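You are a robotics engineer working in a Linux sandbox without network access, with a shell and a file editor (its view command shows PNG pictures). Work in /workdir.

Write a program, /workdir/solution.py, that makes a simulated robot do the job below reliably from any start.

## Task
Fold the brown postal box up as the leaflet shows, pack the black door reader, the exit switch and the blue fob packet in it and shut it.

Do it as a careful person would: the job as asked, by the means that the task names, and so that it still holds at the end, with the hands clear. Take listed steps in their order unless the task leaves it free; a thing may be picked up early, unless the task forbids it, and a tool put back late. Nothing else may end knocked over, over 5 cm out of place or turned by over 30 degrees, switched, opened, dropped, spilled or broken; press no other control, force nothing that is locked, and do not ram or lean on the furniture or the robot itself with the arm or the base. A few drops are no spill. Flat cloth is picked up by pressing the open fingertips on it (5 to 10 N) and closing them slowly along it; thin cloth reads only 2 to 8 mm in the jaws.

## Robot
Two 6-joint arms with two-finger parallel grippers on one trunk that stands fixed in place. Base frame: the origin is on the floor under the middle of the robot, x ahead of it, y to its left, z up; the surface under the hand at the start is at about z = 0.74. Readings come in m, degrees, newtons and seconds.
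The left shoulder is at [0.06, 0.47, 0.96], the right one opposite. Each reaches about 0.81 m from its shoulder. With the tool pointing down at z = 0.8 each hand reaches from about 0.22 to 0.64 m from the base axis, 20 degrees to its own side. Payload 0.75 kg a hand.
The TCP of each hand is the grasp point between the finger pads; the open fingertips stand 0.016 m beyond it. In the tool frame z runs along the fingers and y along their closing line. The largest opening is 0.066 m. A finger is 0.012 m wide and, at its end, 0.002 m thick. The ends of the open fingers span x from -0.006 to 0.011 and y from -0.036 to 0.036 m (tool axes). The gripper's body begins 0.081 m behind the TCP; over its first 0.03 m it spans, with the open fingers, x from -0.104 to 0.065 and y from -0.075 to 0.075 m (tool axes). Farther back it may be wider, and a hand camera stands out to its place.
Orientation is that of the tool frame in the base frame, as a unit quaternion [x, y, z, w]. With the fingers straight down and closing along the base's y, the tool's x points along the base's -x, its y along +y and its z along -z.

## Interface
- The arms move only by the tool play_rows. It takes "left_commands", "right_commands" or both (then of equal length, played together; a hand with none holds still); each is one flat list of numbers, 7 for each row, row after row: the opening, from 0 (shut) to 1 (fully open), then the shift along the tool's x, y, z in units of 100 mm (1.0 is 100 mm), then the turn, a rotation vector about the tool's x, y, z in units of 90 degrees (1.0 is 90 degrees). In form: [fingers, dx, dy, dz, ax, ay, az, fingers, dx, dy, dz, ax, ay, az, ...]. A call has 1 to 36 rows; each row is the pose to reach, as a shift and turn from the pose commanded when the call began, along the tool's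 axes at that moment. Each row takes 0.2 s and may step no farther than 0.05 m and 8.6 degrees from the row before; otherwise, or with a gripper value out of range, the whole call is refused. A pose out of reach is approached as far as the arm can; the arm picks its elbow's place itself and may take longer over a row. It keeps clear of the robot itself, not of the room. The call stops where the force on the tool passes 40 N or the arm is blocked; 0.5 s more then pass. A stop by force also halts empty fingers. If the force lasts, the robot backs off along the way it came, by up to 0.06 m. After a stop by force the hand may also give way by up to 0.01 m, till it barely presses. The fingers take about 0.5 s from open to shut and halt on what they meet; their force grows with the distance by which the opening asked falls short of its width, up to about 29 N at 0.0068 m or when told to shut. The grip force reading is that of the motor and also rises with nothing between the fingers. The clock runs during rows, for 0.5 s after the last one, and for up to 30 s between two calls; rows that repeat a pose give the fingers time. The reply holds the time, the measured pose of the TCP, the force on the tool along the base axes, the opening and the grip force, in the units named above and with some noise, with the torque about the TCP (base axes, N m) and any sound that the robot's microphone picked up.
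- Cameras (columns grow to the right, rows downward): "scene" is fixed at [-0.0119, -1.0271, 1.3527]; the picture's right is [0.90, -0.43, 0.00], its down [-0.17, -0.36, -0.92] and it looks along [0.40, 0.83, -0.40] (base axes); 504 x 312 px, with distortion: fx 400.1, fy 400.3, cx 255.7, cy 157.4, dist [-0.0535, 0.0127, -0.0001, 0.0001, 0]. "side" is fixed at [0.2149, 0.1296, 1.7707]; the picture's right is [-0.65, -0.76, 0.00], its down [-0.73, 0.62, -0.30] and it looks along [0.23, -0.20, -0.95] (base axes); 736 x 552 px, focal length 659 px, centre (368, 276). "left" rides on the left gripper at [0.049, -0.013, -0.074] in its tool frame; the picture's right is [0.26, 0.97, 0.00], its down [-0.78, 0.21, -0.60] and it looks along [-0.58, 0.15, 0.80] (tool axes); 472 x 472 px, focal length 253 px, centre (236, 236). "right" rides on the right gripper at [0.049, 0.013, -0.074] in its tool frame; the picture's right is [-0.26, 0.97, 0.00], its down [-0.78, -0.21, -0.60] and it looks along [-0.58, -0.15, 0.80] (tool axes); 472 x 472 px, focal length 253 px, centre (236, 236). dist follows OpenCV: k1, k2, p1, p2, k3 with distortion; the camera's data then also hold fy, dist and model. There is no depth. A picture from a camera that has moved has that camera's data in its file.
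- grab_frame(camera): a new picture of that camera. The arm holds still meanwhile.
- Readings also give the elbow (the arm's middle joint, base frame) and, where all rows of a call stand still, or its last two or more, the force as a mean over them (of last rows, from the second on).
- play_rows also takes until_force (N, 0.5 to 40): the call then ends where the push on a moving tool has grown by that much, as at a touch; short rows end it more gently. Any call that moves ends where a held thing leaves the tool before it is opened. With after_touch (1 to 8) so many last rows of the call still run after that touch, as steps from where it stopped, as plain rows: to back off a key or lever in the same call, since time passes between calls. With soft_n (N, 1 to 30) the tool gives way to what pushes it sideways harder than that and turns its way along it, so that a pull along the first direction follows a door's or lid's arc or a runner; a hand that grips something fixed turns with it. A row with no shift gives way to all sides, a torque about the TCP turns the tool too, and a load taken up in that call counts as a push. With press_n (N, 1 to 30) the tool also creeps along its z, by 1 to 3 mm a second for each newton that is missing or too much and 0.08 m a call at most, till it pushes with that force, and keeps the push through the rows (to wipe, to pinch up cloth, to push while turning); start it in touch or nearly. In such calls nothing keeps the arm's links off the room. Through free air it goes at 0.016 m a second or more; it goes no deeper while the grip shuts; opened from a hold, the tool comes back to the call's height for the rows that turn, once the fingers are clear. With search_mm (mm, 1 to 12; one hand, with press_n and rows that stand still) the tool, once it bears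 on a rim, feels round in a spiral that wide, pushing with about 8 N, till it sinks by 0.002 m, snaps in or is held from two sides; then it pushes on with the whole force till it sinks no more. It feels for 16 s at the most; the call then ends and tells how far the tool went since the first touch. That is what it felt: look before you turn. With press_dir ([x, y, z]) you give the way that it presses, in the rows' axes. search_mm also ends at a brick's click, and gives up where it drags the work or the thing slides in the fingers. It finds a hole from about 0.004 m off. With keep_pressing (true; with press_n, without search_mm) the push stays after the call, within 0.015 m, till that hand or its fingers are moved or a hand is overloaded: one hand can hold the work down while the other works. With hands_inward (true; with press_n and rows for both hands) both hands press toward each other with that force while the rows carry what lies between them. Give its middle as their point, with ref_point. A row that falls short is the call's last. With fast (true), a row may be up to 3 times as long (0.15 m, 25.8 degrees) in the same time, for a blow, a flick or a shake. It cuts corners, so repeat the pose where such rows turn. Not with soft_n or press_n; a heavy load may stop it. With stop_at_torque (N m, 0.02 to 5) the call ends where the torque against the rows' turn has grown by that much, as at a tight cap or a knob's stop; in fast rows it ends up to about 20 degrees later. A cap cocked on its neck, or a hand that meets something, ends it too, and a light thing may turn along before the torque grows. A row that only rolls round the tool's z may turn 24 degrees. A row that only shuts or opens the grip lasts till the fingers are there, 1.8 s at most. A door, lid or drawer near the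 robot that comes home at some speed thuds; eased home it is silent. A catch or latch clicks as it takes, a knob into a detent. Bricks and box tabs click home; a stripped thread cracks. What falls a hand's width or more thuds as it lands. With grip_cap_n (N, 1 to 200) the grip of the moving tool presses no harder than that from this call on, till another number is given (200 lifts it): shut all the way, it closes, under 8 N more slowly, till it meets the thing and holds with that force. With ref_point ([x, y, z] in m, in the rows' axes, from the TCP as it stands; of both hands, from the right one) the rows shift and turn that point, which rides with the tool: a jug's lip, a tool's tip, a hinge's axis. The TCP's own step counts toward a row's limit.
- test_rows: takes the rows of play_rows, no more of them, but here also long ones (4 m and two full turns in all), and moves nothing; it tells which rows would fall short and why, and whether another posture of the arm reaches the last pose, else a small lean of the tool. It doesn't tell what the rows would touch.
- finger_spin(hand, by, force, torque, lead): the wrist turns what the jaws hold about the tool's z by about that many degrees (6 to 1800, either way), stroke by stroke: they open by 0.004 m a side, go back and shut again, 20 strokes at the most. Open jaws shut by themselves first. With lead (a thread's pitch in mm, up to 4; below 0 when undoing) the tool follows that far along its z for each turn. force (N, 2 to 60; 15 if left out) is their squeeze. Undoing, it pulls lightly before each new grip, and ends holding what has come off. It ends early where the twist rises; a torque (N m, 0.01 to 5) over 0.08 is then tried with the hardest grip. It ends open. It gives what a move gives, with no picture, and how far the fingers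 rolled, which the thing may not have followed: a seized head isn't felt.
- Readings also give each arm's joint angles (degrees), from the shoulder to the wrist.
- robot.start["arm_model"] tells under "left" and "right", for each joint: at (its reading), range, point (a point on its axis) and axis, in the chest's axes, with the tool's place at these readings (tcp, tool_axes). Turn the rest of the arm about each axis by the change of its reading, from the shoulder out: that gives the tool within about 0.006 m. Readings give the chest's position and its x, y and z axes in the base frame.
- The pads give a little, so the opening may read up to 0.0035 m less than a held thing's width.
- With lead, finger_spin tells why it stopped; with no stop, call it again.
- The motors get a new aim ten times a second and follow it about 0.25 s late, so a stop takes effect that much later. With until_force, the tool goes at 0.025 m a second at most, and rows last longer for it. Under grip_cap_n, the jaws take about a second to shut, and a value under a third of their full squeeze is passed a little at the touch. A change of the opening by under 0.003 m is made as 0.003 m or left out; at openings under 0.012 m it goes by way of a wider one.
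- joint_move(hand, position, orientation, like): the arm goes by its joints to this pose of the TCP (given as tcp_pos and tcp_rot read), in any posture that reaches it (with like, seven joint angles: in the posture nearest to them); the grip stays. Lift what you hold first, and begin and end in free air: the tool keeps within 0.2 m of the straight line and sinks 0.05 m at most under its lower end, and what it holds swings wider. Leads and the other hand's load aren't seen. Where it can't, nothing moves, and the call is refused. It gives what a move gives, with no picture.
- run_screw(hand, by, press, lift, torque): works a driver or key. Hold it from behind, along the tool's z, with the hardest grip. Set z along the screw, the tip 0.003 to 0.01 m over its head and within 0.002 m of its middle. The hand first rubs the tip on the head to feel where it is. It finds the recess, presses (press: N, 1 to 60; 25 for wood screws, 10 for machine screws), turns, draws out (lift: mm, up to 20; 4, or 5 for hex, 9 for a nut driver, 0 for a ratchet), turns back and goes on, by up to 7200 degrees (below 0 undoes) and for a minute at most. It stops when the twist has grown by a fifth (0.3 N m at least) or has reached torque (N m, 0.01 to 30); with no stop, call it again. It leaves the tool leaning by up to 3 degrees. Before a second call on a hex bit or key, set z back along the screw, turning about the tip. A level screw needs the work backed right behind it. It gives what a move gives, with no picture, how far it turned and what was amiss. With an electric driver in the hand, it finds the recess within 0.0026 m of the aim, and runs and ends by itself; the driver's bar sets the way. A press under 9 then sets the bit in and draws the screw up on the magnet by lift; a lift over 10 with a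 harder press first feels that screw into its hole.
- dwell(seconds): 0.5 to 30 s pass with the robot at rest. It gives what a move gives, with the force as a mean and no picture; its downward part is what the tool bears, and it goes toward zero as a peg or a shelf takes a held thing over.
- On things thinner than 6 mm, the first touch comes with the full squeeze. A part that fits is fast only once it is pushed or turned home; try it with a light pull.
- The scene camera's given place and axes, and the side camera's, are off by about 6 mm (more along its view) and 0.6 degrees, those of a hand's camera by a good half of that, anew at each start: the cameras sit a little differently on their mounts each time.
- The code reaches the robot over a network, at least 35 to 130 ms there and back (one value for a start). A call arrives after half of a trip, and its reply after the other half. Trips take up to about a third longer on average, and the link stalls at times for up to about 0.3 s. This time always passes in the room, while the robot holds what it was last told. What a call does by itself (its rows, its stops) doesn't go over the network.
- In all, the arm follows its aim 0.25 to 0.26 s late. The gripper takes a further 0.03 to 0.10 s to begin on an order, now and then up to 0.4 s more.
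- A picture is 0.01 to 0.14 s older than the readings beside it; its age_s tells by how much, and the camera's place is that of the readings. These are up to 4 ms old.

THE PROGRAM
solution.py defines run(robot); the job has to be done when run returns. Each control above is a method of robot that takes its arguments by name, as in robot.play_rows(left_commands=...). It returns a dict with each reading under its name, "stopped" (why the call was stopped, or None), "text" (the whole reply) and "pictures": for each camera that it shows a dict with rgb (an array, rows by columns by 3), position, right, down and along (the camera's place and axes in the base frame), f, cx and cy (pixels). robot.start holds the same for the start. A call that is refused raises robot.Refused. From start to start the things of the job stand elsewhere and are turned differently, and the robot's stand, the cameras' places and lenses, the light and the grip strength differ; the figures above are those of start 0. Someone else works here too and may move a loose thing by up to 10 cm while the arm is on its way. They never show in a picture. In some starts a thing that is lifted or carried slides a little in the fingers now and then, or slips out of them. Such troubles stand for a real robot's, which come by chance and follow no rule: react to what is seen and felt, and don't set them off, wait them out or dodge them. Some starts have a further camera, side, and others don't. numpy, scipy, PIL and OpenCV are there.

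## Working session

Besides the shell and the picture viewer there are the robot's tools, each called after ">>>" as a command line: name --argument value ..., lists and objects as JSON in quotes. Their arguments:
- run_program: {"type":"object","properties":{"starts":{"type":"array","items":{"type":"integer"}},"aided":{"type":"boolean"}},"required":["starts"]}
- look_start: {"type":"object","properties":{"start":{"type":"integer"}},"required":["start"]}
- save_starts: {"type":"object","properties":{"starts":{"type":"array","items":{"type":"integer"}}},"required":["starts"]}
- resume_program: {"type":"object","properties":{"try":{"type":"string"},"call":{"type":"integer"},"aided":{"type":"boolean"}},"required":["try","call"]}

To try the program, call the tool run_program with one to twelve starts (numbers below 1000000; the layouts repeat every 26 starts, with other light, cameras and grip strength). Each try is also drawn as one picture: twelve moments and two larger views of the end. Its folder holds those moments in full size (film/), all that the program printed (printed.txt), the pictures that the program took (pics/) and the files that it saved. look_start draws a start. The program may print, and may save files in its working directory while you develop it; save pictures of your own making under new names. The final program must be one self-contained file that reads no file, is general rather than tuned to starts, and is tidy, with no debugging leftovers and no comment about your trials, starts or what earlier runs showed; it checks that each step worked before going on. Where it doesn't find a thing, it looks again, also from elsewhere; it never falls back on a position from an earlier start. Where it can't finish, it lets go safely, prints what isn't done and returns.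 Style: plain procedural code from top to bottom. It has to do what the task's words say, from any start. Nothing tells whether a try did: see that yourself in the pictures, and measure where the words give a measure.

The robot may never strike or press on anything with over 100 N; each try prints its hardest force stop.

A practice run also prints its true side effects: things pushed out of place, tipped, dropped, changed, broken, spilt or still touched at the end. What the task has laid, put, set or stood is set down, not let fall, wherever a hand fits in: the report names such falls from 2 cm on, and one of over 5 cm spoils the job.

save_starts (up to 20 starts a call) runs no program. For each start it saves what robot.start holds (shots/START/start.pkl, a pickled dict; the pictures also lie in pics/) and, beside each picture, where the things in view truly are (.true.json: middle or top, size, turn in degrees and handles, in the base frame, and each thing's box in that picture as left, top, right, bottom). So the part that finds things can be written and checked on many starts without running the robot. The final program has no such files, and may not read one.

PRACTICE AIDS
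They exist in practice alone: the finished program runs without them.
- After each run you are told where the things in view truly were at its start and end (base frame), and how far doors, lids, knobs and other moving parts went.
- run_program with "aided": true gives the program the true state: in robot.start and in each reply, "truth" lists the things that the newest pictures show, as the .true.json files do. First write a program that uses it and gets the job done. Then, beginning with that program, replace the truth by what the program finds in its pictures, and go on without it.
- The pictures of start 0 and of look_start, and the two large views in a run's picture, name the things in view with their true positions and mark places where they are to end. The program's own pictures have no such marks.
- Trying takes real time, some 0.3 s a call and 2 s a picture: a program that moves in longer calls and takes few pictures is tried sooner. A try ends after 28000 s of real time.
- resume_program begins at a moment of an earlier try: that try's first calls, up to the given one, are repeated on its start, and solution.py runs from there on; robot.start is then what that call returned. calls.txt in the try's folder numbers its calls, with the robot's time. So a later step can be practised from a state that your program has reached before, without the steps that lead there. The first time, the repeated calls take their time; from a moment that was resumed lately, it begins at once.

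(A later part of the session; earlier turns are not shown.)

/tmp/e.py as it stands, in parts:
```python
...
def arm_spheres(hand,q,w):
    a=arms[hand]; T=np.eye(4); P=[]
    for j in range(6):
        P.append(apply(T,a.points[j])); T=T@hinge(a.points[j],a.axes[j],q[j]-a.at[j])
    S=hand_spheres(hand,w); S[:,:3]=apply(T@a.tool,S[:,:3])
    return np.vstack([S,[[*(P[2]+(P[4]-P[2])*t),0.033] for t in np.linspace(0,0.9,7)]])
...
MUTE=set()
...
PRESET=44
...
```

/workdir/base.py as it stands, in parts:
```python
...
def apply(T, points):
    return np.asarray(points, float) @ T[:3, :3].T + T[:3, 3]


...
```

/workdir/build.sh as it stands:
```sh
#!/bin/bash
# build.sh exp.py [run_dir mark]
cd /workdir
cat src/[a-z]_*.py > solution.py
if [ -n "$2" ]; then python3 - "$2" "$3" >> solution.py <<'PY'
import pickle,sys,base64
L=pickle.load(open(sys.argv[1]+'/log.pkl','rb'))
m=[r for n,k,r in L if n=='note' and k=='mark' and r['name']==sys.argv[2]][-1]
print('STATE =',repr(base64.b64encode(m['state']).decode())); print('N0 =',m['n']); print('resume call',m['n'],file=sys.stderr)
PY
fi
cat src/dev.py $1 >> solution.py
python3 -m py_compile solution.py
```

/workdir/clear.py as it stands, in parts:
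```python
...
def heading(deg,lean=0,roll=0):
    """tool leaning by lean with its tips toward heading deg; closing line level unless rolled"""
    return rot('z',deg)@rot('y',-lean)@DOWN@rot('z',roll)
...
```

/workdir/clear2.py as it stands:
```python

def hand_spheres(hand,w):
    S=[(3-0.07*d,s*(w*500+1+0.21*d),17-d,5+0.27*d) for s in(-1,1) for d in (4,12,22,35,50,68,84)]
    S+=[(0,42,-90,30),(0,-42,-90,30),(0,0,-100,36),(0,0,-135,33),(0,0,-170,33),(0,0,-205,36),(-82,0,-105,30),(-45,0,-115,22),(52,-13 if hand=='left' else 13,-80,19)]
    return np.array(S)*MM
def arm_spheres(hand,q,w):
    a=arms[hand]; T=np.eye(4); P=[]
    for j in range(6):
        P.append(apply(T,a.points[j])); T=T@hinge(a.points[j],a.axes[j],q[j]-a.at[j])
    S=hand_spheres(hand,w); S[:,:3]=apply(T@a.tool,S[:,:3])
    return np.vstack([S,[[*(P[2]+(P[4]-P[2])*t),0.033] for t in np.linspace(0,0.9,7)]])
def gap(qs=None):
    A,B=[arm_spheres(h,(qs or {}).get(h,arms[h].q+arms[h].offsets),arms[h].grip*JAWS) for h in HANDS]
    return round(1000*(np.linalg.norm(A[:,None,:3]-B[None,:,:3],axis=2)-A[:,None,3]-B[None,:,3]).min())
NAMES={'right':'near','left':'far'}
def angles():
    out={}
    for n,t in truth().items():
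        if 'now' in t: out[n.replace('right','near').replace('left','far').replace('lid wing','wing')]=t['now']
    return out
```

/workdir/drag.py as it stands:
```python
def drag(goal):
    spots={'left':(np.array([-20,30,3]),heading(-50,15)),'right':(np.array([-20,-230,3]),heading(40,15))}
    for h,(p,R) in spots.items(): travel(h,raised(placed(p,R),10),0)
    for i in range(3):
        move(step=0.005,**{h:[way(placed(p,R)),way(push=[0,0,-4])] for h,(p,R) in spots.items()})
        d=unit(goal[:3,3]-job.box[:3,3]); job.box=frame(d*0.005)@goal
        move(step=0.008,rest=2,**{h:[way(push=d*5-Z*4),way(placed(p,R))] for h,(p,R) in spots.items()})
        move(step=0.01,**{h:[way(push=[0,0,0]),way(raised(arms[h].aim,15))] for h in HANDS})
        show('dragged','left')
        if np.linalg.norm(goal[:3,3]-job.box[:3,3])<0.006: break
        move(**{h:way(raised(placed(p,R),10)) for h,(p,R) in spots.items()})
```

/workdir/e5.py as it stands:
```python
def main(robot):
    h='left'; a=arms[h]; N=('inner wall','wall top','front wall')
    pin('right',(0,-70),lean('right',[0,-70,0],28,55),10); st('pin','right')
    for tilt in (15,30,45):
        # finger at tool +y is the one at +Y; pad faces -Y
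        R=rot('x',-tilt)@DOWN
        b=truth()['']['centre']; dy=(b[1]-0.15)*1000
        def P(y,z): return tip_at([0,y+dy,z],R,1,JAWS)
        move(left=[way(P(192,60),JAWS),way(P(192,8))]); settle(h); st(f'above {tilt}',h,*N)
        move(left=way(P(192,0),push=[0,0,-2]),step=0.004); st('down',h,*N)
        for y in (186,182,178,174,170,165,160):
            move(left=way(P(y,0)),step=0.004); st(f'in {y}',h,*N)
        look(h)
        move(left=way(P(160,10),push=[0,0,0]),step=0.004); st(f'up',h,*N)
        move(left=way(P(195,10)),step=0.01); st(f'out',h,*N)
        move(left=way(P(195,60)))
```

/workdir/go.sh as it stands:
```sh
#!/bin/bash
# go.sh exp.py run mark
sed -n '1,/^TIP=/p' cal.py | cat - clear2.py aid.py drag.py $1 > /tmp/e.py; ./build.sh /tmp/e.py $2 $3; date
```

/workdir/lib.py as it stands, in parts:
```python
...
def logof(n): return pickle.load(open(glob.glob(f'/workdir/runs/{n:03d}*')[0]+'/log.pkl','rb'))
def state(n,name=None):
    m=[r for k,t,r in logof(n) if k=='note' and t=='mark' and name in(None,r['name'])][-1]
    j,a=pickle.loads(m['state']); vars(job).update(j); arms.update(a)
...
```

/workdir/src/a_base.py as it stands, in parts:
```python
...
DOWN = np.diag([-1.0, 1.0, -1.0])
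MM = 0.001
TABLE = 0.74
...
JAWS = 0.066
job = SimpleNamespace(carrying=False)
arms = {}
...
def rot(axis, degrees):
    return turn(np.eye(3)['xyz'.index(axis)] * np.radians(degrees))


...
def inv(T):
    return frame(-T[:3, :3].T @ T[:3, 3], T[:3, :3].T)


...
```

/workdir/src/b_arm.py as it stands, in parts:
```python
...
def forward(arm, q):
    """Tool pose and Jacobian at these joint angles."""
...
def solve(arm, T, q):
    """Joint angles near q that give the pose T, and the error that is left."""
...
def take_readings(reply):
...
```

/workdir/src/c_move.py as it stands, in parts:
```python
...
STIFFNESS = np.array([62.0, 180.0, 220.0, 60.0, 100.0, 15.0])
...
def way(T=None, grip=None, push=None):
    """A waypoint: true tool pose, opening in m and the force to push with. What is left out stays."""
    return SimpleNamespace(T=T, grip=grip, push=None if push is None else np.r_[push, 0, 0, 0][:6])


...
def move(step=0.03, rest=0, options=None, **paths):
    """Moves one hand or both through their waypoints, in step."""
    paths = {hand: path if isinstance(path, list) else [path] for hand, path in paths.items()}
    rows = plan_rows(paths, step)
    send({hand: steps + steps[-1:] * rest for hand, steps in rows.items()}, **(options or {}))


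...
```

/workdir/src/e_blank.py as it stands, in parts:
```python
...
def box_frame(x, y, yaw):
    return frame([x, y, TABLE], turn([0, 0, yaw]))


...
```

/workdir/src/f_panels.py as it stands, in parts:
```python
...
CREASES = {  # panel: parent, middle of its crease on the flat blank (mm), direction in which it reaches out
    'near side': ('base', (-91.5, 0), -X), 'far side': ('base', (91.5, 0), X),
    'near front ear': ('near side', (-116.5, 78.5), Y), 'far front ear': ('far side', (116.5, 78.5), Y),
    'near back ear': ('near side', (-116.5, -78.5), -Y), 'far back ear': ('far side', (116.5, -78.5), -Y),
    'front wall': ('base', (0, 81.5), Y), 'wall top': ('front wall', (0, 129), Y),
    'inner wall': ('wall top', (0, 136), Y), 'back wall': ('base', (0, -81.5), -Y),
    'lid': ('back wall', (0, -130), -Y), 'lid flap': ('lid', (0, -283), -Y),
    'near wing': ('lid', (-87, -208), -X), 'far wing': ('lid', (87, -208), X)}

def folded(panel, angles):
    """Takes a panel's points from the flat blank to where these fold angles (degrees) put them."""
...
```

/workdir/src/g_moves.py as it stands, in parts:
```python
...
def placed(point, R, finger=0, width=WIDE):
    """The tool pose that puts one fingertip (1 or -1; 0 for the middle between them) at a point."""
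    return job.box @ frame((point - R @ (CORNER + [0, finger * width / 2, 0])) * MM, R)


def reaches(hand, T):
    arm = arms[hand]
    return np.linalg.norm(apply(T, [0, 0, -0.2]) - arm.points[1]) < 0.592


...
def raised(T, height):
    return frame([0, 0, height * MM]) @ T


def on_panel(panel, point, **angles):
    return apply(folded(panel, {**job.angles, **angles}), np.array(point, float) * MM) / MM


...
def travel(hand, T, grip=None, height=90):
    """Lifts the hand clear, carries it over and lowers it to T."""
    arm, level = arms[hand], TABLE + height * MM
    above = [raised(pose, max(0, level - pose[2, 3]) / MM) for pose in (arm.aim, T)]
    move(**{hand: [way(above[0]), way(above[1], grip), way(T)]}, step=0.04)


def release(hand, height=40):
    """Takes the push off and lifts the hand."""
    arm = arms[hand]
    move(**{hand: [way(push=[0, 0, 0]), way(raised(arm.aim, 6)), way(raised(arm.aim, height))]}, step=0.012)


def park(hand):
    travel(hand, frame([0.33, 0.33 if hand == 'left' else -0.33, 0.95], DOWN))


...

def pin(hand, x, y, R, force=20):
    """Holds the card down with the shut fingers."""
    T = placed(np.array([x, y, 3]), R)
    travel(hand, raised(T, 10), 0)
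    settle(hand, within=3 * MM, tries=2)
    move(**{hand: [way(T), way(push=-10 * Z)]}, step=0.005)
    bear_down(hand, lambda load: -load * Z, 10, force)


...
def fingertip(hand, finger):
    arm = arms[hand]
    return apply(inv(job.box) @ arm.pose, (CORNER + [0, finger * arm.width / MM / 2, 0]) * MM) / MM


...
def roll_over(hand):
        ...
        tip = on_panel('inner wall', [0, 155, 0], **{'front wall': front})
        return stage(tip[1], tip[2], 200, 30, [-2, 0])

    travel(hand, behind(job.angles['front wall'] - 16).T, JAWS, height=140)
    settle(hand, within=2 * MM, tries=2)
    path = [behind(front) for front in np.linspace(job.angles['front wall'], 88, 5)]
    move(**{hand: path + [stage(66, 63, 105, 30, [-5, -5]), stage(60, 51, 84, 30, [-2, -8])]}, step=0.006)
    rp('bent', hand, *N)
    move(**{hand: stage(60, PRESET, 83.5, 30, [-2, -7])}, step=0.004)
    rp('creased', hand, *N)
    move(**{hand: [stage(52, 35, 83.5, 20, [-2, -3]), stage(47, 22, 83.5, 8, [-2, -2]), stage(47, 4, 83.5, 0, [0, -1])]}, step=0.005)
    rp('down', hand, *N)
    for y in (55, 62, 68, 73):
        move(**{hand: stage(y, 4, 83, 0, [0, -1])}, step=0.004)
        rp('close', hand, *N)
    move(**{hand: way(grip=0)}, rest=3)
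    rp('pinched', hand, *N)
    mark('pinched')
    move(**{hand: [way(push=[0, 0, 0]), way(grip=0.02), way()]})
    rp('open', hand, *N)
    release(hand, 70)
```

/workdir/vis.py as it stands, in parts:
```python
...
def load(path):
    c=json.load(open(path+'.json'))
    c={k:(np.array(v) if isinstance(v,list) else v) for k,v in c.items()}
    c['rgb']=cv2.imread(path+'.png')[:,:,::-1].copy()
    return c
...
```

```bash
cd /workdir; cat > dry.py <<'E'
# offline kinematic dry run: exec(open('dry.py').read()) after lib.py; records min gap between hands and hand-to-panel clearance
exec(open('clear2.py').read())
LOG=[]
def rp(*a): pass
def mark(*a): pass
def settle(*a,**k): return True
def wait(s): pass
def bear_down(h,f,load,force): return load
POLY={'near side':[(-91.5,-78.5),(-139.5,-78.5),(-139.5,78.5),(-91.5,78.5)],'near front ear':[(-95,78.5),(-138,78.5),(-138,118),(-127,138.5),(-95,138.5)],
'near back ear':[(-95,-78.5),(-138,-78.5),(-138,-113),(-127,-133.5),(-95,-133.5)],'front wall':[(-92.5,81.5),(92.5,81.5),(92.5,129),(-92.5,129)],
'inner wall':[(-88,136),(88,136),(86,183),(-86,183)],'back wall':[(-91,-81.5),(91,-81.5),(91,-130),(-91,-130)],'lid':[(-87,-130),(87,-130),(87,-283),(-87,-283)],
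'lid flap':[(-82,-283),(82,-283),(71,-322),(-71,-322)],'near wing':[(-87,-136),(-98,-139),(-110,-150),(-120,-165),(-127.5,-180),(-127.5,-260.5),(-87,-275)]}
for k in list(POLY):
    if k.startswith('near'): POLY[k.replace('near','far')]=[(-x,y) for x,y in POLY[k]]
def grid(poly):
    P=np.array(poly,np.float32); G=[(x,y,1.5) for x in np.arange(P[:,0].min(),P[:,0].max()+1,4) for y in np.arange(P[:,1].min(),P[:,1].max()+1,4) if cv2.pointPolygonTest(P,(float(x),float(y)),True)>-1]
    return np.array(G)*MM
GR={k:grid(v) for k,v in POLY.items()}
def panel_gaps(h,skip=2,angles=None):
    a=arms[h]; S=hand_spheres(h,a.grip*JAWS); S[:,:3]=apply(a.pose,S[:,:3]); S=np.delete(S,[i for i in range(14) if i%7<skip],0)
    out={k:round(1000*(np.linalg.norm(apply(job.box@folded(k,angles or job.angles),G)[:,None]-S[None,:,:3],axis=2)-S[:,3]).min()) for k,G in GR.items()}
    out['table']=round(1000*(S[:,2]-S[:,3]-TABLE).min()); return out
def send(rows,**o):
    for i in range(len(next(iter(rows.values())))):
        for h in rows:
            a=arms[h]; a.sent=rows[h][i][0]
        for h in rows: pass
    LOG.append(0)
_plan=plan_rows
GAPS=[]
def command_for(arm,q,push):
    arm.q=q.copy(); arm.pose=arm.read=forward(arm,q+arm.offsets)[0]; arm.width=max(arm.grip*JAWS,0.003); arm.force=np.array([0,0,30.])
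    GAPS.append((gap(),np.linalg.norm(apply(arm.pose,[0,0,-0.2])-arm.points[1]),(np.minimum(q-arm.limits[:,0],arm.limits[:,1]-q)).min())); return q
def report(tag):
    G=np.array(GAPS); print(tag,'gap',G[:,0].min(),'reach %.3f'%G[:,1].max(),'limit %.0f'%np.degrees(G[:,2].min())); GAPS.clear()
def put(h,T,grip=0):
    a=arms[h]; q,e=solve(a,T,a.q+a.offsets); a.q=q-a.offsets; a.aim_q=a.q.copy(); a.aim=a.pose=T; a.grip=grip/JAWS; return e
E
cat > /tmp/t.py <<'E'
exec(open('lib.py').read()); exec(open('dry.py').read())
state(43,'rolled'); job.reply={'stopped':None}
for by in (0.15,0.175):
  job.box=box_frame(0.395,by,0)
  park('left');park('right'); GAPS.clear(); qL=arms['left'].q.copy()
  # poses of right hand in sweeps
  def poses(panel,edge,R):
    out=CREASES[panel][2]; finger=np.sign(R[:,1]@out); Q=[]
    for ang in (10,60,100,130,160):
        axes=folded(panel,{panel:ang})[:3,:3]; tip=apply(folded(panel,{panel:ang}),np.array([*edge,0])*MM)/MM-9*(Z if ang<90 else axes@out); tip[2]=max(tip[2],2.5)
        T=placed(tip,R,finger); q,e=solve(arms['right'],T,arms['right'].q); Q.append((q,e,np.linalg.norm(apply(T,[0,0,-0.2])-arms['right'].points[1])))
    return Q
  arms['right'].grip=1
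  for name,panel,edge,R in [('fw25','far wing',(127.5,-245),heading(90,25)),('fw35','far wing',(127.5,-245),heading(90,35)),('nw25','near wing',(-127.5,-245),heading(90,25)),('nw35','near wing',(-127.5,-245),heading(90,35)),('fl','lid flap',(0,-322),heading(0,10)),('flt','lid flap',(0,-322),rot('x',20)@heading(0,10))]:
    Q=poses(panel,edge,R); res=[]
    for px in (-40,0,40):
     for py in (-145,-170,-195):
      for az in (-30,-50,-70,-90):
       for lean in (20,30,40):
        T=placed(np.array([px,py,3]),heading(az,lean),0,0); arms['left'].q=qL.copy()
        if not reaches('left',T) or put('left',T)>1e-3: continue
        pg=panel_gaps('left'); c=min(pg[k] for k in pg if 'ear' in k or 'side' in k or 'front' in k)
        g=min(gap({'right':q}) for q,e,r in Q); res.append((min(g,c+10),g,c,px,py,az,lean))
    res.sort(reverse=True); print(by,name,'reach %.3f'%max(r for q,e,r in Q),[r[1:] for r in res[:3]],[r[1:] for r in res if r[4]==-195][:2])
E
python3 /tmp/t.py
```

```text
0.15 fw25 reach 0.519 [(28, 17, -40, -170, -30, 40), (28, 14, -40, -170, -50, 40), (22, 15, 0, -145, -90, 40)] [(17, 30, -40, -195, -30, 40), (16, 27, -40, -195, -50, 40)]
0.15 fw35 reach 0.502 [(29, 30, -40, -195, -30, 40), (29, 27, -40, -195, -50, 40), (32, 18, 40, -145, -30, 30)] [(29, 30, -40, -195, -30, 40), (29, 27, -40, -195, -50, 40)]
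0.15 nw25 reach 0.425 [(29, 17, 40, -145, -70, 30), (26, 28, 40, -145, -70, 20), (26, 27, 40, -145, -50, 20)] [(11, 38, 40, -195, -70, 30), (11, 3, 40, -195, -90, 40)]
0.15 nw35 reach 0.404 [(38, 28, 40, -145, -70, 20), (49, 27, 40, -145, -50, 20), (37, 30, 0, -145, -30, 20)] [(24, 41, 40, -195, -50, 30), (23, 23, 40, -195, -70, 40)]
0.15 fl reach 0.502 [(15, 7, 40, -145, -90, 40), (11, 7, 40, -145, -70, 40), (5, 9, -40, -145, -30, 40)] [(-18, 30, -40, -195, -30, 40), (-18, 27, -40, -195, -50, 40)]
0.15 flt reach 0.444 [(27, 9, -40, -145, -30, 40), (18, 15, 0, -145, -90, 40), (30, 7, 40, -145, -90, 40)] [(-2, 3, 40, -195, -90, 40), (-5, 23, 40, -195, -70, 40)]
0.175 fw25 reach 0.533 [(28, 17, -40, -170, -30, 40), (28, 14, -40, -170, -50, 40), (22, 15, 0, -145, -90, 40)] [(17, 30, -40, -195, -30, 40), (16, 27, -40, -195, -50, 40)]
0.175 fw35 reach 0.515 [(29, 30, -40, -195, -30, 40), (29, 27, -40, -195, -50, 40), (32, 18, 40, -145, -30, 30)] [(29, 30, -40, -195, -30, 40), (29, 27, -40, -195, -50, 40)]
0.175 nw25 reach 0.443 [(29, 17, 40, -145, -70, 30), (26, 28, 40, -145, -70, 20), (26, 27, 40, -145, -50, 20)] [(11, 38, 40, -195, -70, 30), (11, 3, 40, -195, -90, 40)]
0.175 nw35 reach 0.420 [(38, 28, 40, -145, -70, 20), (49, 27, 40, -145, -50, 20), (37, 30, 0, -145, -30, 20)] [(24, 41, 40, -195, -50, 30), (23, 23, 40, -195, -70, 40)]
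0.175 fl reach 0.522 [(15, 7, 40, -145, -90, 40), (11, 7, 40, -145, -70, 40), (5, 9, -40, -145, -30, 40)] [(-18, 30, -40, -195, -30, 40), (-18, 27, -40, -195, -50, 40)]
0.175 flt reach 0.463 [(27, 9, -40, -145, -30, 40), (18, 15, 0, -145, -90, 40), (30, 7, 40, -145, -90, 40)] [(-2, 3, 40, -195, -90, 40), (-5, 23, 40, -195, -70, 40)]
```

```bash
cd /workdir; python3 - <<'E'
s=open('/tmp/t.py').read()
a=s.index("[('fw25'"); b=s.index("]:\n    Q=poses")
s=s[:a]+"[('fl0','lid flap',(-30,-322),rot('x',25)@heading(0,10)),('fl0b','lid flap',(-30,-322),rot('x',25)@heading(0,25)),('fl180','lid flap',(-30,-322),rot('x',25)@heading(180,0)),('fl35','lid flap',(0,-322),rot('x',35)@heading(0,0))"+s[b:]
s=s.replace("(0.15,0.175)","(0.16,)").replace("(-40,0,40)","(-40,0,25,50)").replace("r[4]==-195","r[4]<=-170")
open('/tmp/t.py','w').write(s)
E
python3 /tmp/t.py
```

```text
0.16 fl0 reach 0.418 [(31, 28, 50, -145, -70, 20), (32, 20, 50, -145, -90, 20), (30, 19, 25, -145, -70, 30)] [(34, 15, 50, -170, -70, 40), (22, 22, 50, -170, -70, 30)]
0.16 fl0b reach 0.389 [(38, 28, 50, -145, -70, 20), (42, 21, 25, -145, -90, 30), (31, 21, 50, -170, -90, 20)] [(31, 21, 50, -170, -90, 20), (32, 18, 25, -170, -90, 30)]
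0.16 fl180 reach 0.431 [(34, 28, 50, -145, -70, 20), (31, 21, 50, -170, -90, 20), (31, 21, 25, -145, -90, 30)] [(31, 21, 50, -170, -90, 20), (36, 15, 50, -170, -70, 40)]
0.16 fl35 reach 0.442 [(36, 17, 50, -145, -50, 30), (36, 17, -40, -170, -30, 40), (33, 17, -40, -145, -30, 30)] [(36, 17, -40, -170, -30, 40), (26, 15, 50, -170, -70, 40)]
```

```bash
cd /workdir; python3 - <<'E'
s=open('src/g_moves.py').read()
s=s.replace('''def pin(hand, x, y, R, force=20):
    """Holds the card down with the shut fingers."""
    T = placed(np.array([x, y, 3]), R)''','''def pin(hand, x, y, R, force=20, z=3):
    """Holds the card down with the shut fingers."""
    T = placed(np.array([x, y, z]), R)''')
s=s.replace("stage(60, PRESET,","stage(60, 44,")
s=s.replace("""    for y in (55, 62, 68, 73):
        move(**{hand: stage(y, 4, 83, 0, [0, -1])}, step=0.004)
        rp('close', hand, *N)
""","""    move(**{hand: [stage(y, 4, 83, 0, [0, -1]) for y in range(50, 74, 3)]})
""")
s+='''

def shift_box(goal):
    """Slides the box by its front wall."""
    grasp = inv(job.box) @ placed(np.array([-5.5, 78, 22]), DOWN)
    travel('left', raised(job.box @ grasp, 40), 0.03)
    move(left=[way(job.box @ grasp), way(grip=0)], rest=3, step=0.015)
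    move(left=way(goal @ grasp), step=0.012)
    settle('left', within=2 * MM, tries=2)
    job.box = goal
    move(left=[way(grip=0.025), way(), way(raised(goal @ grasp, 60))], step=0.02)


def lift_lid(top=52):
    """Lifts the lid by its near wing till the back crease has set, so that a finger fits under it."""
    def stage(angle):
        angles = {'back wall': 0.85 * angle, 'lid': 0.15 * angle, 'near wing': job.angles['near wing'] + 5}
        return placed(on_panel('near wing', [-107, -203, 1.5], **angles) - [0, 5.5, 6], heading(90))

    travel('right', raised(stage(0), 35), 0.026)
    settle('right', within=2 * MM, tries=2)
    move(right=way(stage(0)), step=0.012)
    move(right=way(grip=0), rest=4, options=dict(grip_cap_n=10))
    rp('wing held', 'right', 'back wall', 'lid', 'near wing', 'lid flap')
    move(right=[way(stage(angle)) for angle in np.linspace(4, top, 13)], step=0.012)
    rp('lifted', 'right', 'back wall', 'lid', 'near wing', 'lid flap')
    wait(5)
    move(right=[way(stage(angle)) for angle in np.linspace(top, 22, 6)], step=0.015)
    move(right=[way(grip=0.024), way(), way(raised(stage(22), 45))], options=dict(grip_cap_n=200), step=0.015)


def swing_lid():
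    N = ('back wall', 'lid', 'near wing', 'far wing', 'lid flap', 'near back ear')

    def stage(back, lid, reach, lean):
        tip = on_panel('lid', [-10, -130 - reach, 0], **{'back wall': back, 'lid': lid})
        return way(placed(tip, heading(80, lean), 0, 0))

    start = placed(np.array([-10, -305, 36]), heading(80, 62), 0, 0)
    travel('right', start, 0, height=150)
    move(right=[stage(11, 0, 128, 62)] + [stage(back, 0, 128, 62) for back in range(16, 45, 7)], step=0.012)
    rp('under', 'right', *N)
    move(right=[stage(back, 0.25 * (back - 44), 125, 62) for back in range(48, 91, 7)], step=0.012)
    rp('upright', 'right', *N)
    move(right=[stage(90, lid, 125 - (lid - 12) * 0.5, 62 - (lid - 12) * 0.15) for lid in np.linspace(18, 56, 7)], step=0.012)
    rp('over', 'right', *N)
    mark('over')
    release('left', 30)
    move(left=way(placed(np.array([0, 130, 90]), heading(-90, 30), 0, 0)))
    for lid in (64, 70, 75, 80, 85, 90):
        move(right=stage(90, lid, 100, 54), step=0.008, rest=1)
        rp('lid %d' % lid, 'right', *N)
'''
open('src/g_moves.py','w').write(s)
E
cat > e31.py <<'E'
def main(robot):
    MUTE.update(['press','squeeze','forked','turned','swept','firm']); observe()
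    release('right'); travel('right',placed(np.array([0,-280,100]),heading(30,10)))
    N=('front wall','wall top','inner wall')
    pin('left',-5,76.5,DOWN,12,52); rp('seat',"left",*N)
    for f in (20,28):
        move(left=way(push=-f*Z),rest=2); rp('seat %d'%f,'left',*N); say([l for l in job.reply['text'].split('\n') if not l.startswith(('left','right','clock','chest'))])
    release('left'); show('seated','left')
    shift_box(box_frame(0.395,0.172,0)); show('shifted','left'); park('left'); mark('shifted')
    MUTE.add('lifted')
    bend('right','far wing',(127.5,-220),90,8,40.5)
    bend('right','near wing',(-127.5,-220),90,5,40.5)
    bend('right','lid flap',(0,-322),0,5,39); mark('bent')
    MUTE.remove('lifted')
    travel('right',placed(np.array([0,-300,100]),heading(90,30)))
    pin('left',10,-150,heading(-45,20)); show('pinned','right')
    sweep('right','far wing',(127.5,-238),heading(90,35),156); show('','right')
    sweep('right','near wing',(-127.5,-238),heading(90,35),156); show('','right'); mark('wings')
    travel('right',placed(np.array([-30,-330,100]),rot('x',25)@heading(0,25)))
    release('left'); pin('left',50,-170,heading(-85,21)); show('pinned','right')
    sweep('right','lid flap',(-30,-322),rot('x',25)@heading(0,25),168); show('','right'); mark('flap')
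    release('left'); pin('left',0,77,heading(-90,45),13,51); show('pinned','right')
    lift_lid(); show('','right'); mark('lifted')
    swing_lid(); mark('down')
E
cat > /tmp/t.py <<'E'
exec(open('lib.py').read()); exec(open('dry.py').read())
state(43,'rolled'); job.reply={'stopped':None,'text':''}; MUTE=set()
def say(*a): pass
def observe(): pass
def show(tag='',c=None): report(tag)
def bend(h,panel,edge,az,lean,length,**k):
    T=placed(np.array([*edge,0])-CREASES[panel][2]*28,heading(az,lean)); travel(h,T,JAWS); job.angles[panel]=15; report(panel)
_s=sweep
def sweep(h,p,e,R,top): _s(h,p,e,R,top); job.angles[p]=0.67*(top-15)
def rp(tag,h,*N):
    if tag.split()[0] in('lid','over','upright','under'): report(tag)
exec(open('e31.py').read()); main(None)
E
python3 /tmp/t.py; ./go.sh e31.py runs/043_start0 rolled
```

```text
seated gap 46.0 reach 0.596 limit -4
shifted gap 166.0 reach 0.411 limit 41
far wing gap 166.0 reach 0.595 limit 3
near wing gap 216.0 reach 0.595 limit 6
lid flap gap 217.0 reach 0.481 limit 28
pinned gap 55.0 reach 0.503 limit 24
 gap -2.0 reach 0.524 limit 17
 gap 27.0 reach 0.499 limit 29
pinned gap 44.0 reach 0.553 limit 14
 gap 31.0 reach 0.401 limit -15
pinned gap 53.0 reach 0.553 limit 14
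 gap 121.0 reach 0.567 limit 21
under gap 165.0 reach 0.538 limit 14
upright gap 123.0 reach 0.499 limit 32
over gap 78.0 reach 0.559 limit 15
lid 64 gap 66.0 reach 0.566 limit 13
lid 70 gap 86.0 reach 0.569 limit 11
lid 75 gap 85.0 reach 0.572 limit 9
lid 80 gap 84.0 reach 0.573 limit 8
lid 85 gap 84.0 reach 0.575 limit 7
lid 90 gap 85.0 reach 0.576 limit 6
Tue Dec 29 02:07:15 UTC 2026resume call 200
```

```bash
cd /workdir; python3 - <<'E'
s=open('dry.py').read()
s=s.replace("(np.minimum(q-arm.limits[:,0],arm.limits[:,1]-q)).min()))","(np.minimum(q-arm.limits[:,0],arm.limits[:,1]-q)).min(),(np.minimum(q-arm.limits[:,0],arm.limits[:,1]-q)).argmin(),*np.degrees(q),*apply(inv(job.box),arm.pose[:3,3])*1000))")
s=s.replace("GAPS.clear()\n","pr(G); GAPS.clear()\ndef pr(G):\n    if G[:,0].min()<12: print('   gap at',G[G[:,0].argmin(),10:].round())\n    if G[:,2].min()<0.05: print('   limit at',G[G[:,2].argmin(),3:].round())\n")
open('dry.py','w').write(s)
E
python3 /tmp/t.py | head -16; python3 - <<'E'
exec(open('/workdir/lib.py').read()); state(43,'rolled'); print(np.degrees(arms['right'].limits).round().T, np.degrees(arms['right'].q).round())
E
```

```text
seated gap 46.0 reach 0.596 limit -4
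   limit at [  1.  60.  74.  32.  17.  35. -28.   2. -60.  21.]
shifted gap 166.0 reach 0.411 limit 41
far wing gap 166.0 reach 0.595 limit 3
near wing gap 216.0 reach 0.595 limit 6
lid flap gap 217.0 reach 0.481 limit 28
pinned gap 55.0 reach 0.503 limit 24
 gap -2.0 reach 0.524 limit 17
   gap at [  26. -241.   34.]
 gap 27.0 reach 0.499 limit 29
pinned gap 44.0 reach 0.553 limit 14
 gap 31.0 reach 0.401 limit -15
   limit at [   5.   49.   27.  123. -139.    6.  190.  -29. -308.   36.]
pinned gap 53.0 reach 0.553 limit 14
 gap 121.0 reach 0.567 limit 21
under gap 165.0 reach 0.538 limit 14
[[-175. -104.    2. -175. -105. -175.]
 [ 175.   70.  178.  175.  126.  175.]] [ 60.  70.  40.  19.  31. -30.]
```

```bash
cd /workdir; cat > srch.py <<'E'
exec(open('lib.py').read()); exec(open('dry.py').read())
state(43,'rolled'); job.reply={'stopped':None}
job.box=box_frame(0.395,0.16,0)
park('left');park('right'); qL=arms['left'].q.copy()
def poses(panel,edge,R):
    out=CREASES[panel][2]; finger=np.sign(R[:,1]@out); Q=[]
    for ang in (10,60,100,130,160):
        axes=folded(panel,{panel:ang})[:3,:3]; tip=apply(folded(panel,{panel:ang}),np.array([*edge,0])*MM)/MM-9*(Z if ang<90 else axes@out); tip[2]=max(tip[2],2.5)
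        T=placed(tip,R,finger); q,e=solve(arms['right'],T,arms['right'].q); Q.append(q)
    return Q
arms['right'].grip=1
pins=[]
for px in (-40,0,40):
 for py in (-148,-170,-195):
  for az in (-45,-70,-90):
   for lean in (20,30,40):
    for tw in (-60,-30,0,30,60,90):
        T=placed(np.array([px,py,3]),heading(az,lean)@rot('z',tw),0,0); arms['left'].q=qL.copy()
        if not reaches('left',T) or put('left',T)>1e-3: continue
        pg=panel_gaps('left'); c=min(pg[k] for k in pg if 'ear' in k.split() or 'side' in k or 'front' in k)
        if c>12: pins.append((arm_spheres('left',arms['left'].q+arms['left'].offsets,0),c,px,py,az,lean,tw))
def gaps(Q):
    B=np.vstack([arm_spheres('right',q,JAWS) for q in Q])
    return np.array([round(1000*(np.linalg.norm(p[0][:,None,:3]-B[None,:,:3],axis=2)-p[0][:,None,3]-B[None,:,3]).min()) for p in pins])
for lean in (15,20,25,30):
    Qs=[poses('far wing',(127.5,-240),heading(90,lean)),poses('near wing',(-127.5,-240),heading(90,lean))]
    g=np.minimum(*map(gaps,Qs)); print('wings',lean,'j5',[round(np.degrees(min(q[4] for q in Q))) for Q in Qs],[(g[i],pins[i][1:]) for i in np.argsort(-g)[:3]])
for x,tilt,az,lean in ((-30,15,0,0),(-30,20,0,0),(-30,20,180,0),(-30,15,180,10),(0,20,0,0),(30,20,0,0),(30,20,180,0),(30,25,180,15)):
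    Q=poses('lid flap',(x,-322),rot('x',tilt)@heading(az,lean)); g=gaps(Q); ok=np.array([p[3]<=-170 for p in pins])
    print('flap',x,tilt,az,lean,'j5',round(np.degrees(min(q[4] for q in Q))),[(g[i],pins[i][1:]) for i in np.argsort(-g*ok)[:3]])
E
python3 srch.py 2>&1 | sed 's/np.int64//g'
```

```text
wings 15 j5 [46, 31] [((2), (22, 0, -148, -70, 30, -60)), ((2), (13, 40, -148, -70, 30, 90)), ((2), (14, 0, -170, -70, 40, -60))]
wings 20 j5 [41, 26] [((15), (22, 0, -148, -70, 30, -60)), ((15), (13, 40, -148, -70, 30, 90)), ((15), (14, 0, -170, -70, 40, -60))]
wings 25 j5 [38, 22] [((27), (22, 0, -148, -70, 30, -60)), ((27), (13, 40, -148, -70, 30, 90)), ((27), (14, 0, -170, -70, 40, -60))]
wings 30 j5 [35, 21] [((40), (22, 0, -148, -70, 30, -60)), ((40), (13, 40, -148, -70, 30, 90)), ((39), (14, 0, -170, -70, 40, -60))]
flap -30 15 0 0 j5 35 [((16), (16, 40, -170, -70, 40, 0)), ((3), (18, 40, -170, -90, 30, -30)), ((1), (20, 40, -170, -70, 30, 90))]
flap -30 20 0 0 j5 32 [((20), (16, 40, -170, -70, 40, 0)), ((12), (18, 40, -170, -90, 30, -30)), ((8), (27, 40, -170, -70, 30, 0))]
flap -30 20 180 0 j5 30 [((26), (16, 40, -170, -70, 40, 0)), ((23), (18, 40, -170, -90, 30, -30)), ((19), (17, 40, -195, -90, 40, -30))]
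flap -30 15 180 10 j5 46 [((16), (16, 40, -170, -70, 40, 0)), ((8), (20, 40, -170, -70, 30, 90)), ((7), (18, 40, -170, -90, 30, -30))]
flap 0 20 0 0 j5 36 [((27), (18, -40, -195, -45, 40, 90)), ((25), (13, -40, -195, -45, 40, 60)), ((23), (16, -40, -170, -45, 30, 90))]
flap 30 20 0 0 j5 39 [((48), (13, -40, -195, -45, 40, 60)), ((44), (14, -40, -170, -45, 40, 0)), ((44), (16, -40, -170, -45, 30, 90))]
flap 30 20 180 0 j5 37 [((35), (18, -40, -195, -45, 40, 90)), ((29), (16, -40, -170, -45, 30, 90)), ((26), (14, -40, -170, -45, 40, 0))]
flap 30 25 180 15 j5 57 [((61), (18, -40, -195, -45, 40, 90)), ((54), (13, -40, -195, -45, 40, 60)), ((53), (16, -40, -170, -45, 30, 90))]
```

```bash
cd /workdir; python3 - <<'E'
s=open('e31.py').read()
s=s.replace("pin('left',10,-150,heading(-45,20))","pin('left',0,-150,heading(-70,30)@rot('z',-60))").replace("heading(90,35)","heading(90,30)").replace("-238","-240")
s=s.replace("np.array([-30,-330,100]),rot('x',25)@heading(0,25)","np.array([30,-330,100]),rot('x',20)@DOWN").replace("pin('left',50,-170,heading(-85,21))","pin('left',-40,-175,heading(-45,40))").replace("(-30,-322),rot('x',25)@heading(0,25)","(30,-322),rot('x',20)@DOWN")
open('e31.py','w').write(s)
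E
python3 /tmp/t.py | sed -n 3,14p; ./go.sh e31.py runs/043_start0 rolled
```

```text
shifted gap 166.0 reach 0.411 limit 41
far wing gap 166.0 reach 0.595 limit 3
near wing gap 216.0 reach 0.595 limit 6
lid flap gap 217.0 reach 0.481 limit 28
pinned gap 100.0 reach 0.481 limit 27
 gap 48.0 reach 0.533 limit 17
 gap 39.0 reach 0.508 limit 29
pinned gap 69.0 reach 0.465 limit 27
 gap 41.0 reach 0.508 limit 24
pinned gap 59.0 reach 0.431 limit 29
 gap 121.0 reach 0.567 limit 21
under gap 165.0 reach 0.538 limit 14
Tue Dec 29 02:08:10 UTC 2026resume call 200
```

>>> resume_program --try "043_start0" --call 200 --aided true

```text
start 0: the program ran to its end; ended at 467 s after 26 calls; force stops 0; side effects: kitbox left dust is still touched; picture: runs/044_start0/film.png
truly, at the start (base frame, m): brown postal box middle [0.5, 0.2, 0.741], turned -180.0 degrees; black door reader middle [0.563, -0.262, 0.757], turned -89.0 degrees; brown postal box inside top [0.5, 0.198, 0.743], turned -180.0 degrees; exit switch middle [0.478, -0.264, 0.757], turned -89.0 degrees; blue fob packet middle [0.395, -0.266, 0.756], turned -89.0 degrees; brown postal box right back ear middle [0.385, 0.094, 0.741], turned to 0.0 degrees (shut 90.0, open 0.0); brown postal box right side middle [0.384, 0.2, 0.741], turned to 0.0 degrees (shut 90.0, open 0.0); brown postal box right lid wing middle [0.395, -0.01, 0.741], turned to 0.0 degrees (shut 90.0, open 0.0); brown postal box right front ear middle [0.384, 0.307, 0.741], turned to -0.0 degrees (shut 90.0, open 0.0); brown postal box back wall middle [0.5, 0.094, 0.741], turned to -0.0 degrees (shut 90.0, open 0.0); order board middle [0.473, -0.264, 0.744], turned -89.0 degrees; brown postal box lid middle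 [0.5, -0.007, 0.741], turned to 0.0 degrees (shut 90.0, open 0.0); brown postal box front wall middle [0.5, 0.305, 0.741], turned to -0.0 degrees (shut 90.0, open 0.0); brown postal box lid flap middle [0.5, -0.103, 0.741], turned to 0.0 degrees (shut 90.0, open 0.0); brown postal box wall top middle [0.5, 0.333, 0.741], turned to -0.0 degrees (shut 90.0, open 0.0); brown postal box inner wall middle [0.5, 0.36, 0.741], turned to 0.0 degrees (shut 90.0, open 0.0)
truly, at the end (base frame, m): brown postal box middle [0.38, 0.173, 0.742], turned 178.0 degrees; black door reader middle [0.563, -0.262, 0.757], turned -89.0 degrees; brown postal box inside top [0.38, 0.171, 0.743], turned 178.0 degrees; exit switch middle [0.478, -0.264, 0.757], turned -89.0 degrees; blue fob packet middle [0.395, -0.266, 0.756], turned -89.0 degrees; brown postal box left lid wing middle [0.477, -0.04, 0.741], turned to -0.0 degrees (shut 90.0, open 0.0); brown postal box lid middle [0.372, -0.033, 0.742], turned to -0.0 degrees (shut 90.0, open 0.0); brown postal box lid flap middle [0.368, -0.129, 0.742], turned to 0.5 degrees (shut 90.0, open 0.0); brown postal box left back ear middle [0.441, 0.09, 0.765], turned to 84.3 degrees (shut 90.0, open 0.0); brown postal box back wall middle [0.376, 0.067, 0.742], turned to 0.0 degrees (shut 90.0, open 0.0); brown postal box wall top middle [0.383, 0.252, 0.789], turned to 92.9 degrees (shut 90.0, open 0.0); brown postal box right front ear middle [0.321, 0.254, 0.766], turned to 89.6 degrees (shut 90.0, open 0.0); brown postal box front wall middle [0.383, 0.255, 0.766], turned to 89.4 degrees (shut 90.0, open 0.0); brown postal box inner wall middle [0.383, 0.248, 0.766], turned to 86.2 degrees (shut 90.0, open 0.0); order board middle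 [0.473, -0.264, 0.744], turned -89.0 degrees; brown postal box left side middle [0.471, 0.169, 0.766], turned to 90.0 degrees (shut 90.0, open 0.0)
truly, parts that move: brown postal box right back ear turns from 90 (shut) to 0 (open) degrees: 0 at the start, -71.6 to 144.5 on the way, 83 at the end; brown postal box right side turns from 90 (shut) to 0 (open) degrees: 0 at the start, 0 to 158.6 on the way, 90 at the end; brown postal box right lid wing turns from 90 (shut) to 0 (open) degrees: 0 at the start, 0 to 0.1 on the way, 0.1 at the end; brown postal box right front ear turns from 90 (shut) to 0 (open) degrees: -0 at the start, -71.6 to 147.1 on the way, 89.6 at the end; brown postal box back wall turns from 90 (shut) to 0 (open) degrees: -0 at the start, -0.3 to 1.8 on the way, 0 at the end; brown postal box lid turns from 90 (shut) to 0 (open) degrees: 0 at the start, 0 to 0.3 on the way, -0 at the end; brown postal box front wall turns from 90 (shut) to 0 (open) degrees: -0 at the start, -0.3 to 90.6 on the way, 89.4 at the end; brown postal box lid flap turns from 90 (shut) to 0 (open) degrees: 0 at the start, 0 to 0.6 on the way, 0.5 at the end
EXC
```

```bash
cd /workdir; d=$(ls -d runs/* | tail -1); cat $d/out.txt
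```

```text
[206] seat -4.2 75.4 51.1 | -4.2 75.4 51.1 | F 0 -2 14 g 21.8 [89.4, 87.6, 91.5] 0 0 2  
[207] seat 20 -4.2 75.4 50.3 | -4.2 75.4 50.3 | F 1 -1 26 g 21.6 [89.5, 94.9, 84.2] 0 0 2  
[207] []
[208] seat 28 -4.2 75.5 50.2 | -4.2 75.5 50.2 | F 1 -1 34 g 21.4 [89.5, 95.0, 84.1] 0 0 2  
[208] []
[210] seated [386.1 234.4   0.5] ns=90 fs=90 nfe=90 ffe=90 nbe=83 fbe=84 fw=89 wt=95 iw=84 t 438.4 gap 254
[215] shifted [392.8 170.9   0.4] ns=90 fs=90 nfe=90 ffe=90 nbe=83 fbe=84 fw=89 wt=93 iw=86 t 445.9 gap 200
[216] MARK shifted
[226] Traceback (most recent call last):
  File "solution.py", line 803, in run
    main(L)
    ~~~~^^^
  File "solution.py", line 900, in main
    bend('right','far wing',(127.5,-220),90,8,40.5)
    ~~~~^^^^^^^^^^^^^^^^^^^^^^^^^^^^^^^^^^^^^^^^^^^
  File "solution.py", line 876, in bend
    prise(h,panel,edge,heading(az,lean),length,**k); show(panel,h)
    ~~~~~^^^^^^^^^^^^^^^^^^^^^^^^^^^^^^^^^^^^^^^^^^
  File "solution.py", line 622, in prise
    move(**{hand: [stage(angle) for angle in angles]}, step=0.006)
                   ~~~~~^^^^^^^
  File "solution.py", line 614, in stage
    tilt, width = np.arctan2(rise, run) + 3 / span, np.hypot(run, rise)
                                          ~~^~~~~~
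ZeroDivisionError: float division by zero
```

```bash
cd /workdir
python3 - <<'E'
exec(open('lib.py').read()); state(44,'shifted')
L=[x for x in logof(44) if x[0]!='note']
for i,(k,a,r) in enumerate(L):
    ex=[l[:150] for l in r.get('text','').split('\n') if not l.startswith(('left_','right_','clock','chest','taken')) and 'allow a turn' not in l]
    if ex: print(200+i,ex)
    if i>=17 and k!='grab_frame':
        take_readings(r); T={t['name'][17:]:t for t in r['truth']}
        print(200+i,fingertip('right',-1).round(1),fingertip('right',1).round(1),r['right_wrist_force'],r['right_grasp_force'],T['']['centre'],r['right_joint angles'])
E
```

```text
205 ['heard: click, click']
217 [ 140.  -212.    82.6] [  74.4 -210.7   82.6] [-4.7, -3.8, 0.0] 0.1 [0.395, -0.266, 0.756] [40.3, 55.8, 0.0, 43.9, 12.9, 69.8, -54.0]
218 [ 133.7 -208.8   73.9] [  68.1 -208.1   72.4] [-4.4, -4.4, -0.2] 0.2 [0.395, -0.266, 0.756] [42.5, 57.9, 0.0, 40.8, 7.7, 72.5, -50.8]
219 [ 137.4 -217.1   72.3] [  71.8 -215.8   71. ] [2.0, 1.9, 0.5] 0.1 [0.395, -0.266, 0.756] [41.9, 58.0, 0.0, 40.8, 7.3, 73.0, -50.8]
220 [ 135.5 -218.2   67.7] [  70.  -217.6   66.5] [3.6, 3.3, 1.2] 0.0 [0.395, -0.266, 0.756] [42.0, 58.0, 0.0, 41.7, 7.1, 72.5, -51.4]
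221 [ 134.8 -217.2   67.3] [  69.2 -216.9   66. ] [3.6, 2.0, 0.0] 0.0 [0.395, -0.266, 0.756] [42.1, 58.0, 0.0, 41.8, 7.0, 72.5, -51.4]
222 [ 128.2 -222.3   26.4] [  62.6 -222.7   27.6] [-2.9, -2.8, 1.5] 0.2 [0.395, -0.266, 0.756] [42.3, 62.4, 0.0, 40.4, 6.4, 73.0, -51.7]
223 [ 123.7 -227.7    2.8] [  58.8 -228.4    5.6] [-5.4, -5.4, 11.0] 0.0 [0.395, -0.266, 0.756] [42.4, 65.3, 0.0, 38.9, 5.8, 74.0, -51.7]
224 [ 124.5 -227.3    2.7] [  60.  -228.1    5.4] [-8.0, -6.9, 16.2] 0.1 [0.395, -0.266, 0.756] [42.4, 65.9, 0.0, 37.9, 5.6, 74.6, -51.7]
225 [ 124.5 -227.3    2.7] [  60.  -228.1    5.4] [-6.9, -7.2, 15.7] 0.1 [0.395, -0.266, 0.756] [42.4, 65.9, 0.0, 37.8, 5.6, 74.6, -51.7]
226 [  99.8 -229.9    2.9] [  99.8 -229.9    2.9] [1.7, -0.9, 10.9] 23.1 [0.473, -0.264, 0.744] [42.0, 66.3, 0.0, 37.1, 5.1, 73.9, -51.9]
```

```bash
cd /workdir
python3 - <<'E'
exec(open('lib.py').read())
for run,n0 in (('042_start0',0),('043_start0',185),('044_start0',200)):
    L=[x for x in pickle.load(open(f'runs/{run}/log.pkl','rb'))]
    n=n0
    for k,a,r in L:
        if k=='note':
            j,ar=pickle.loads(r['state']); x=ar['right']
            if r['n']>140: print('  mark',r['name'],r['n'],'sent-read',((x.sent[:3,3]-x.read[:3,3])*1000).round(),'bias',np.degrees(x.bias).round(1))
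            continue
        if k!='start': n+=1
        ex=[l[:200] for l in r.get('text','').split('\n') if 'reach' in l or 'stopped' in l]
        if n>168 and (ex or 'right_commands' in a): print(run,n,[(x[0],len(v)//7) for x,v in a.items() if 'comm' in x],r['right_tcp_pos'],r['right_wrist_force'],r['right_joint angles'][1],ex)
        if n>218: break
E
```

```text
  mark ears 150 sent-read [ -8.  -9. -21.] bias [ 0.  -0.2 -0.   1.5 -0.2 -1.6]
042_start0 169 [('r', 9)] [0.3896, 0.1804, 0.7957] [-2.5, -2.5, 1.0] 70.2 ['right hand out of reach, approached as far as the arm can: row 9 (row 9: joint 2 at its end (1 is at the shoulder); short by 0.005 m and 0.0 degrees)']
042_start0 170 [('r', 1)] [0.3896, 0.1713, 0.7755] [0.2, -0.2, 1.2] 70.1 []
042_start0 171 [('r', 1)] [0.3898, 0.1702, 0.7738] [0.2, 1.3, 0.5] 70.2 ['right hand out of reach, approached as far as the arm can: row 1 (row 1: joint 2 at its end (1 is at the shoulder); short by 0.008 m and 1.0 degrees)']
042_start0 172 [('r', 6)] [0.3893, 0.1691, 0.7689] [-0.8, -2.0, 1.9] 70.6 ['right hand out of reach, approached as far as the arm can: row 2 (row 2: joint 2 at its end (1 is at the shoulder); short by 0.006 m and 0.0 degrees)']
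042_start0 173 [('r', 5)] [0.3868, 0.1653, 0.7586] [0.8, 1.1, 0.7] 70.5 ['right hand out of reach, approached as far as the arm can: row 2 (row 2: joint 2 at its end (1 is at the shoulder); short by 0.009 m and 1.0 degrees)']
042_start0 174 [('r', 4)] [0.3858, 0.1637, 0.7543] [1.5, 0.9, 6.4] 70.4 ['right hand out of reach, approached as far as the arm can: row 2 (row 2: joint 2 at its end (1 is at the shoulder); short by 0.009 m and 1.0 degrees)']
042_start0 175 [('r', 1)] [0.3858, 0.1637, 0.7544] [1.1, 2.4, 5.4] 70.4 []
  mark basepin 176 sent-read [ -35.  -49. -141.] bias [-0.1  2.3 -0.9  0.9  0.6 -0.4]
  mark front 185 sent-read [ -36.  -48. -141.] bias [-0.1  2.3 -0.9  0.9  0.6 -0.4]
  mark rolled 202 sent-read [ -37.  -47. -141.] bias [-0.1  2.3 -0.9  0.9  0.6 -0.4]
043_start0 195 [('l', 1)] [0.3865, 0.1626, 0.7546] [-2.0, -2.9, 1.9] 70.3 ['stopped in row 1 (left hand): the held thing left the tool; the commanded pose is now the measured one']
043_start0 196 [('l', 4), ('r', 4)] [0.3864, 0.1624, 0.7544] [2.5, 4.8, 7.7] 69.9 ['right hand out of reach, approached as far as the arm can: row 1 (row 1: joint 2 at its end (1 is at the shoulder); short by 0.009 m and 1.0 degrees)']
  mark pinched 197 sent-read [ -36.  -47. -141.] bias [-0.1  2.3 -0.9  0.9  0.6 -0.4]
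  mark rolled 200 sent-read [ -36.  -47. -141.] bias [-0.1  2.3 -0.9  0.9  0.6 -0.4]
044_start0 201 [('r', 15)] [0.3928, 0.1755, 0.8908] [3.7, 6.8, -0.4] 55.8 []
044_start0 202 [('r', 12)] [0.3948, -0.0499, 0.9212] [1.7, 2.5, -0.6] 26.7 []
  mark shifted 216 sent-read [ -2.   2. -81.] bias [-0.1  2.3 -0.9  0.9  0.6 -0.4]
044_start0 217 [('r', 14)] [0.5013, -0.0408, 0.8371] [-4.7, -3.8, 0.0] 55.8 []
044_start0 218 [('r', 1)] [0.4949, -0.0365, 0.8277] [-4.4, -4.4, -0.2] 57.9 []
044_start0 219 [('r', 1)] [0.4987, -0.0442, 0.8262] [2.0, 1.9, 0.5] 58.0 []
```

```bash
cd /workdir; cat > /tmp/t2.py <<'E'
exec(open('lib.py').read()); exec(open('dry.py').read())
state(43,'rolled'); a=arms['right']; a.offsets*=0
for by in (0.195,0.21,0.225):
  job.box=box_frame(0.395,by,0)
  for px,py,az in ((0,-66,65),(-10,-62,75),(0,-58,80)):
    row=[]
    for lean in (34,38,42,46,50):
        T=placed(np.array([px,py,3]),heading(az,lean),0,0); q,e=solve(a,T,a.q)
        J=forward(a,q)[1]; ql=q+J.T@np.array([0,0,-20,0,0,0])/STIFFNESS
        row.append('%d:%.0f/%.0f/%.0f'%(lean,*np.degrees([q[1],ql[1],ql[2]])))
    print(by,px,py,az,row)
job.box=box_frame(0.395,0.175,0)
for lean in (0,5,10,14):
    T=placed(np.array([99,-220,1]),heading(90,lean)); q,e=solve(a,T,a.q); J=forward(a,q)[1]; print(lean,np.degrees(q).round(),np.degrees(q+J.T@np.array([0,0,-30,0,0,0])/STIFFNESS).round())
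E
python3 /tmp/t2.py
```

```text
0.195 0 -66 65 ['34:64/68/51', '38:61/66/57', '42:60/64/62', '46:59/63/67', '50:58/62/71']
0.195 -10 -62 75 ['34:64/68/49', '38:62/66/56', '42:60/65/61', '46:59/64/66', '50:59/63/69']
0.195 0 -58 80 ['34:68/72/41', '38:65/70/49', '42:63/68/55', '46:62/66/60', '50:61/66/63']
0.21 0 -66 65 ['34:68/72/42', '38:65/69/50', '42:63/67/56', '46:61/66/61', '50:61/65/65']
0.21 -10 -62 75 ['34:68/73/41', '38:65/70/49', '42:63/68/55', '46:62/66/60', '50:61/66/64']
0.21 0 -58 80 ['34:74/79/29', '38:69/74/40', '42:67/71/48', '46:65/70/53', '50:64/69/58']
0.225 0 -66 65 ['34:74/78/29', '38:69/73/41', '42:66/71/49', '46:64/69/55', '50:63/68/60']
0.225 -10 -62 75 ['34:75/80/27', '38:70/74/40', '42:67/71/47', '46:65/70/53', '50:64/69/58']
0.225 0 -58 80 ['34:72/76/34', '38:76/81/26', '42:71/76/38', '46:69/73/45', '50:67/72/51']
0 [ 45.  80.   9.  -0.  91. -45.] [ 45.  86.  11.  -0.  91. -45.]
5 [ 44.  71.  27.   4.  78. -47.] [ 44.  77.  29.   3.  79. -47.]
10 [ 42.  65.  40.   8.  69. -50.] [ 42.  71.  42.   7.  69. -50.]
14 [ 41.  62.  46.  12.  63. -53.] [ 41.  68.  49.  11.  63. -53.]
```

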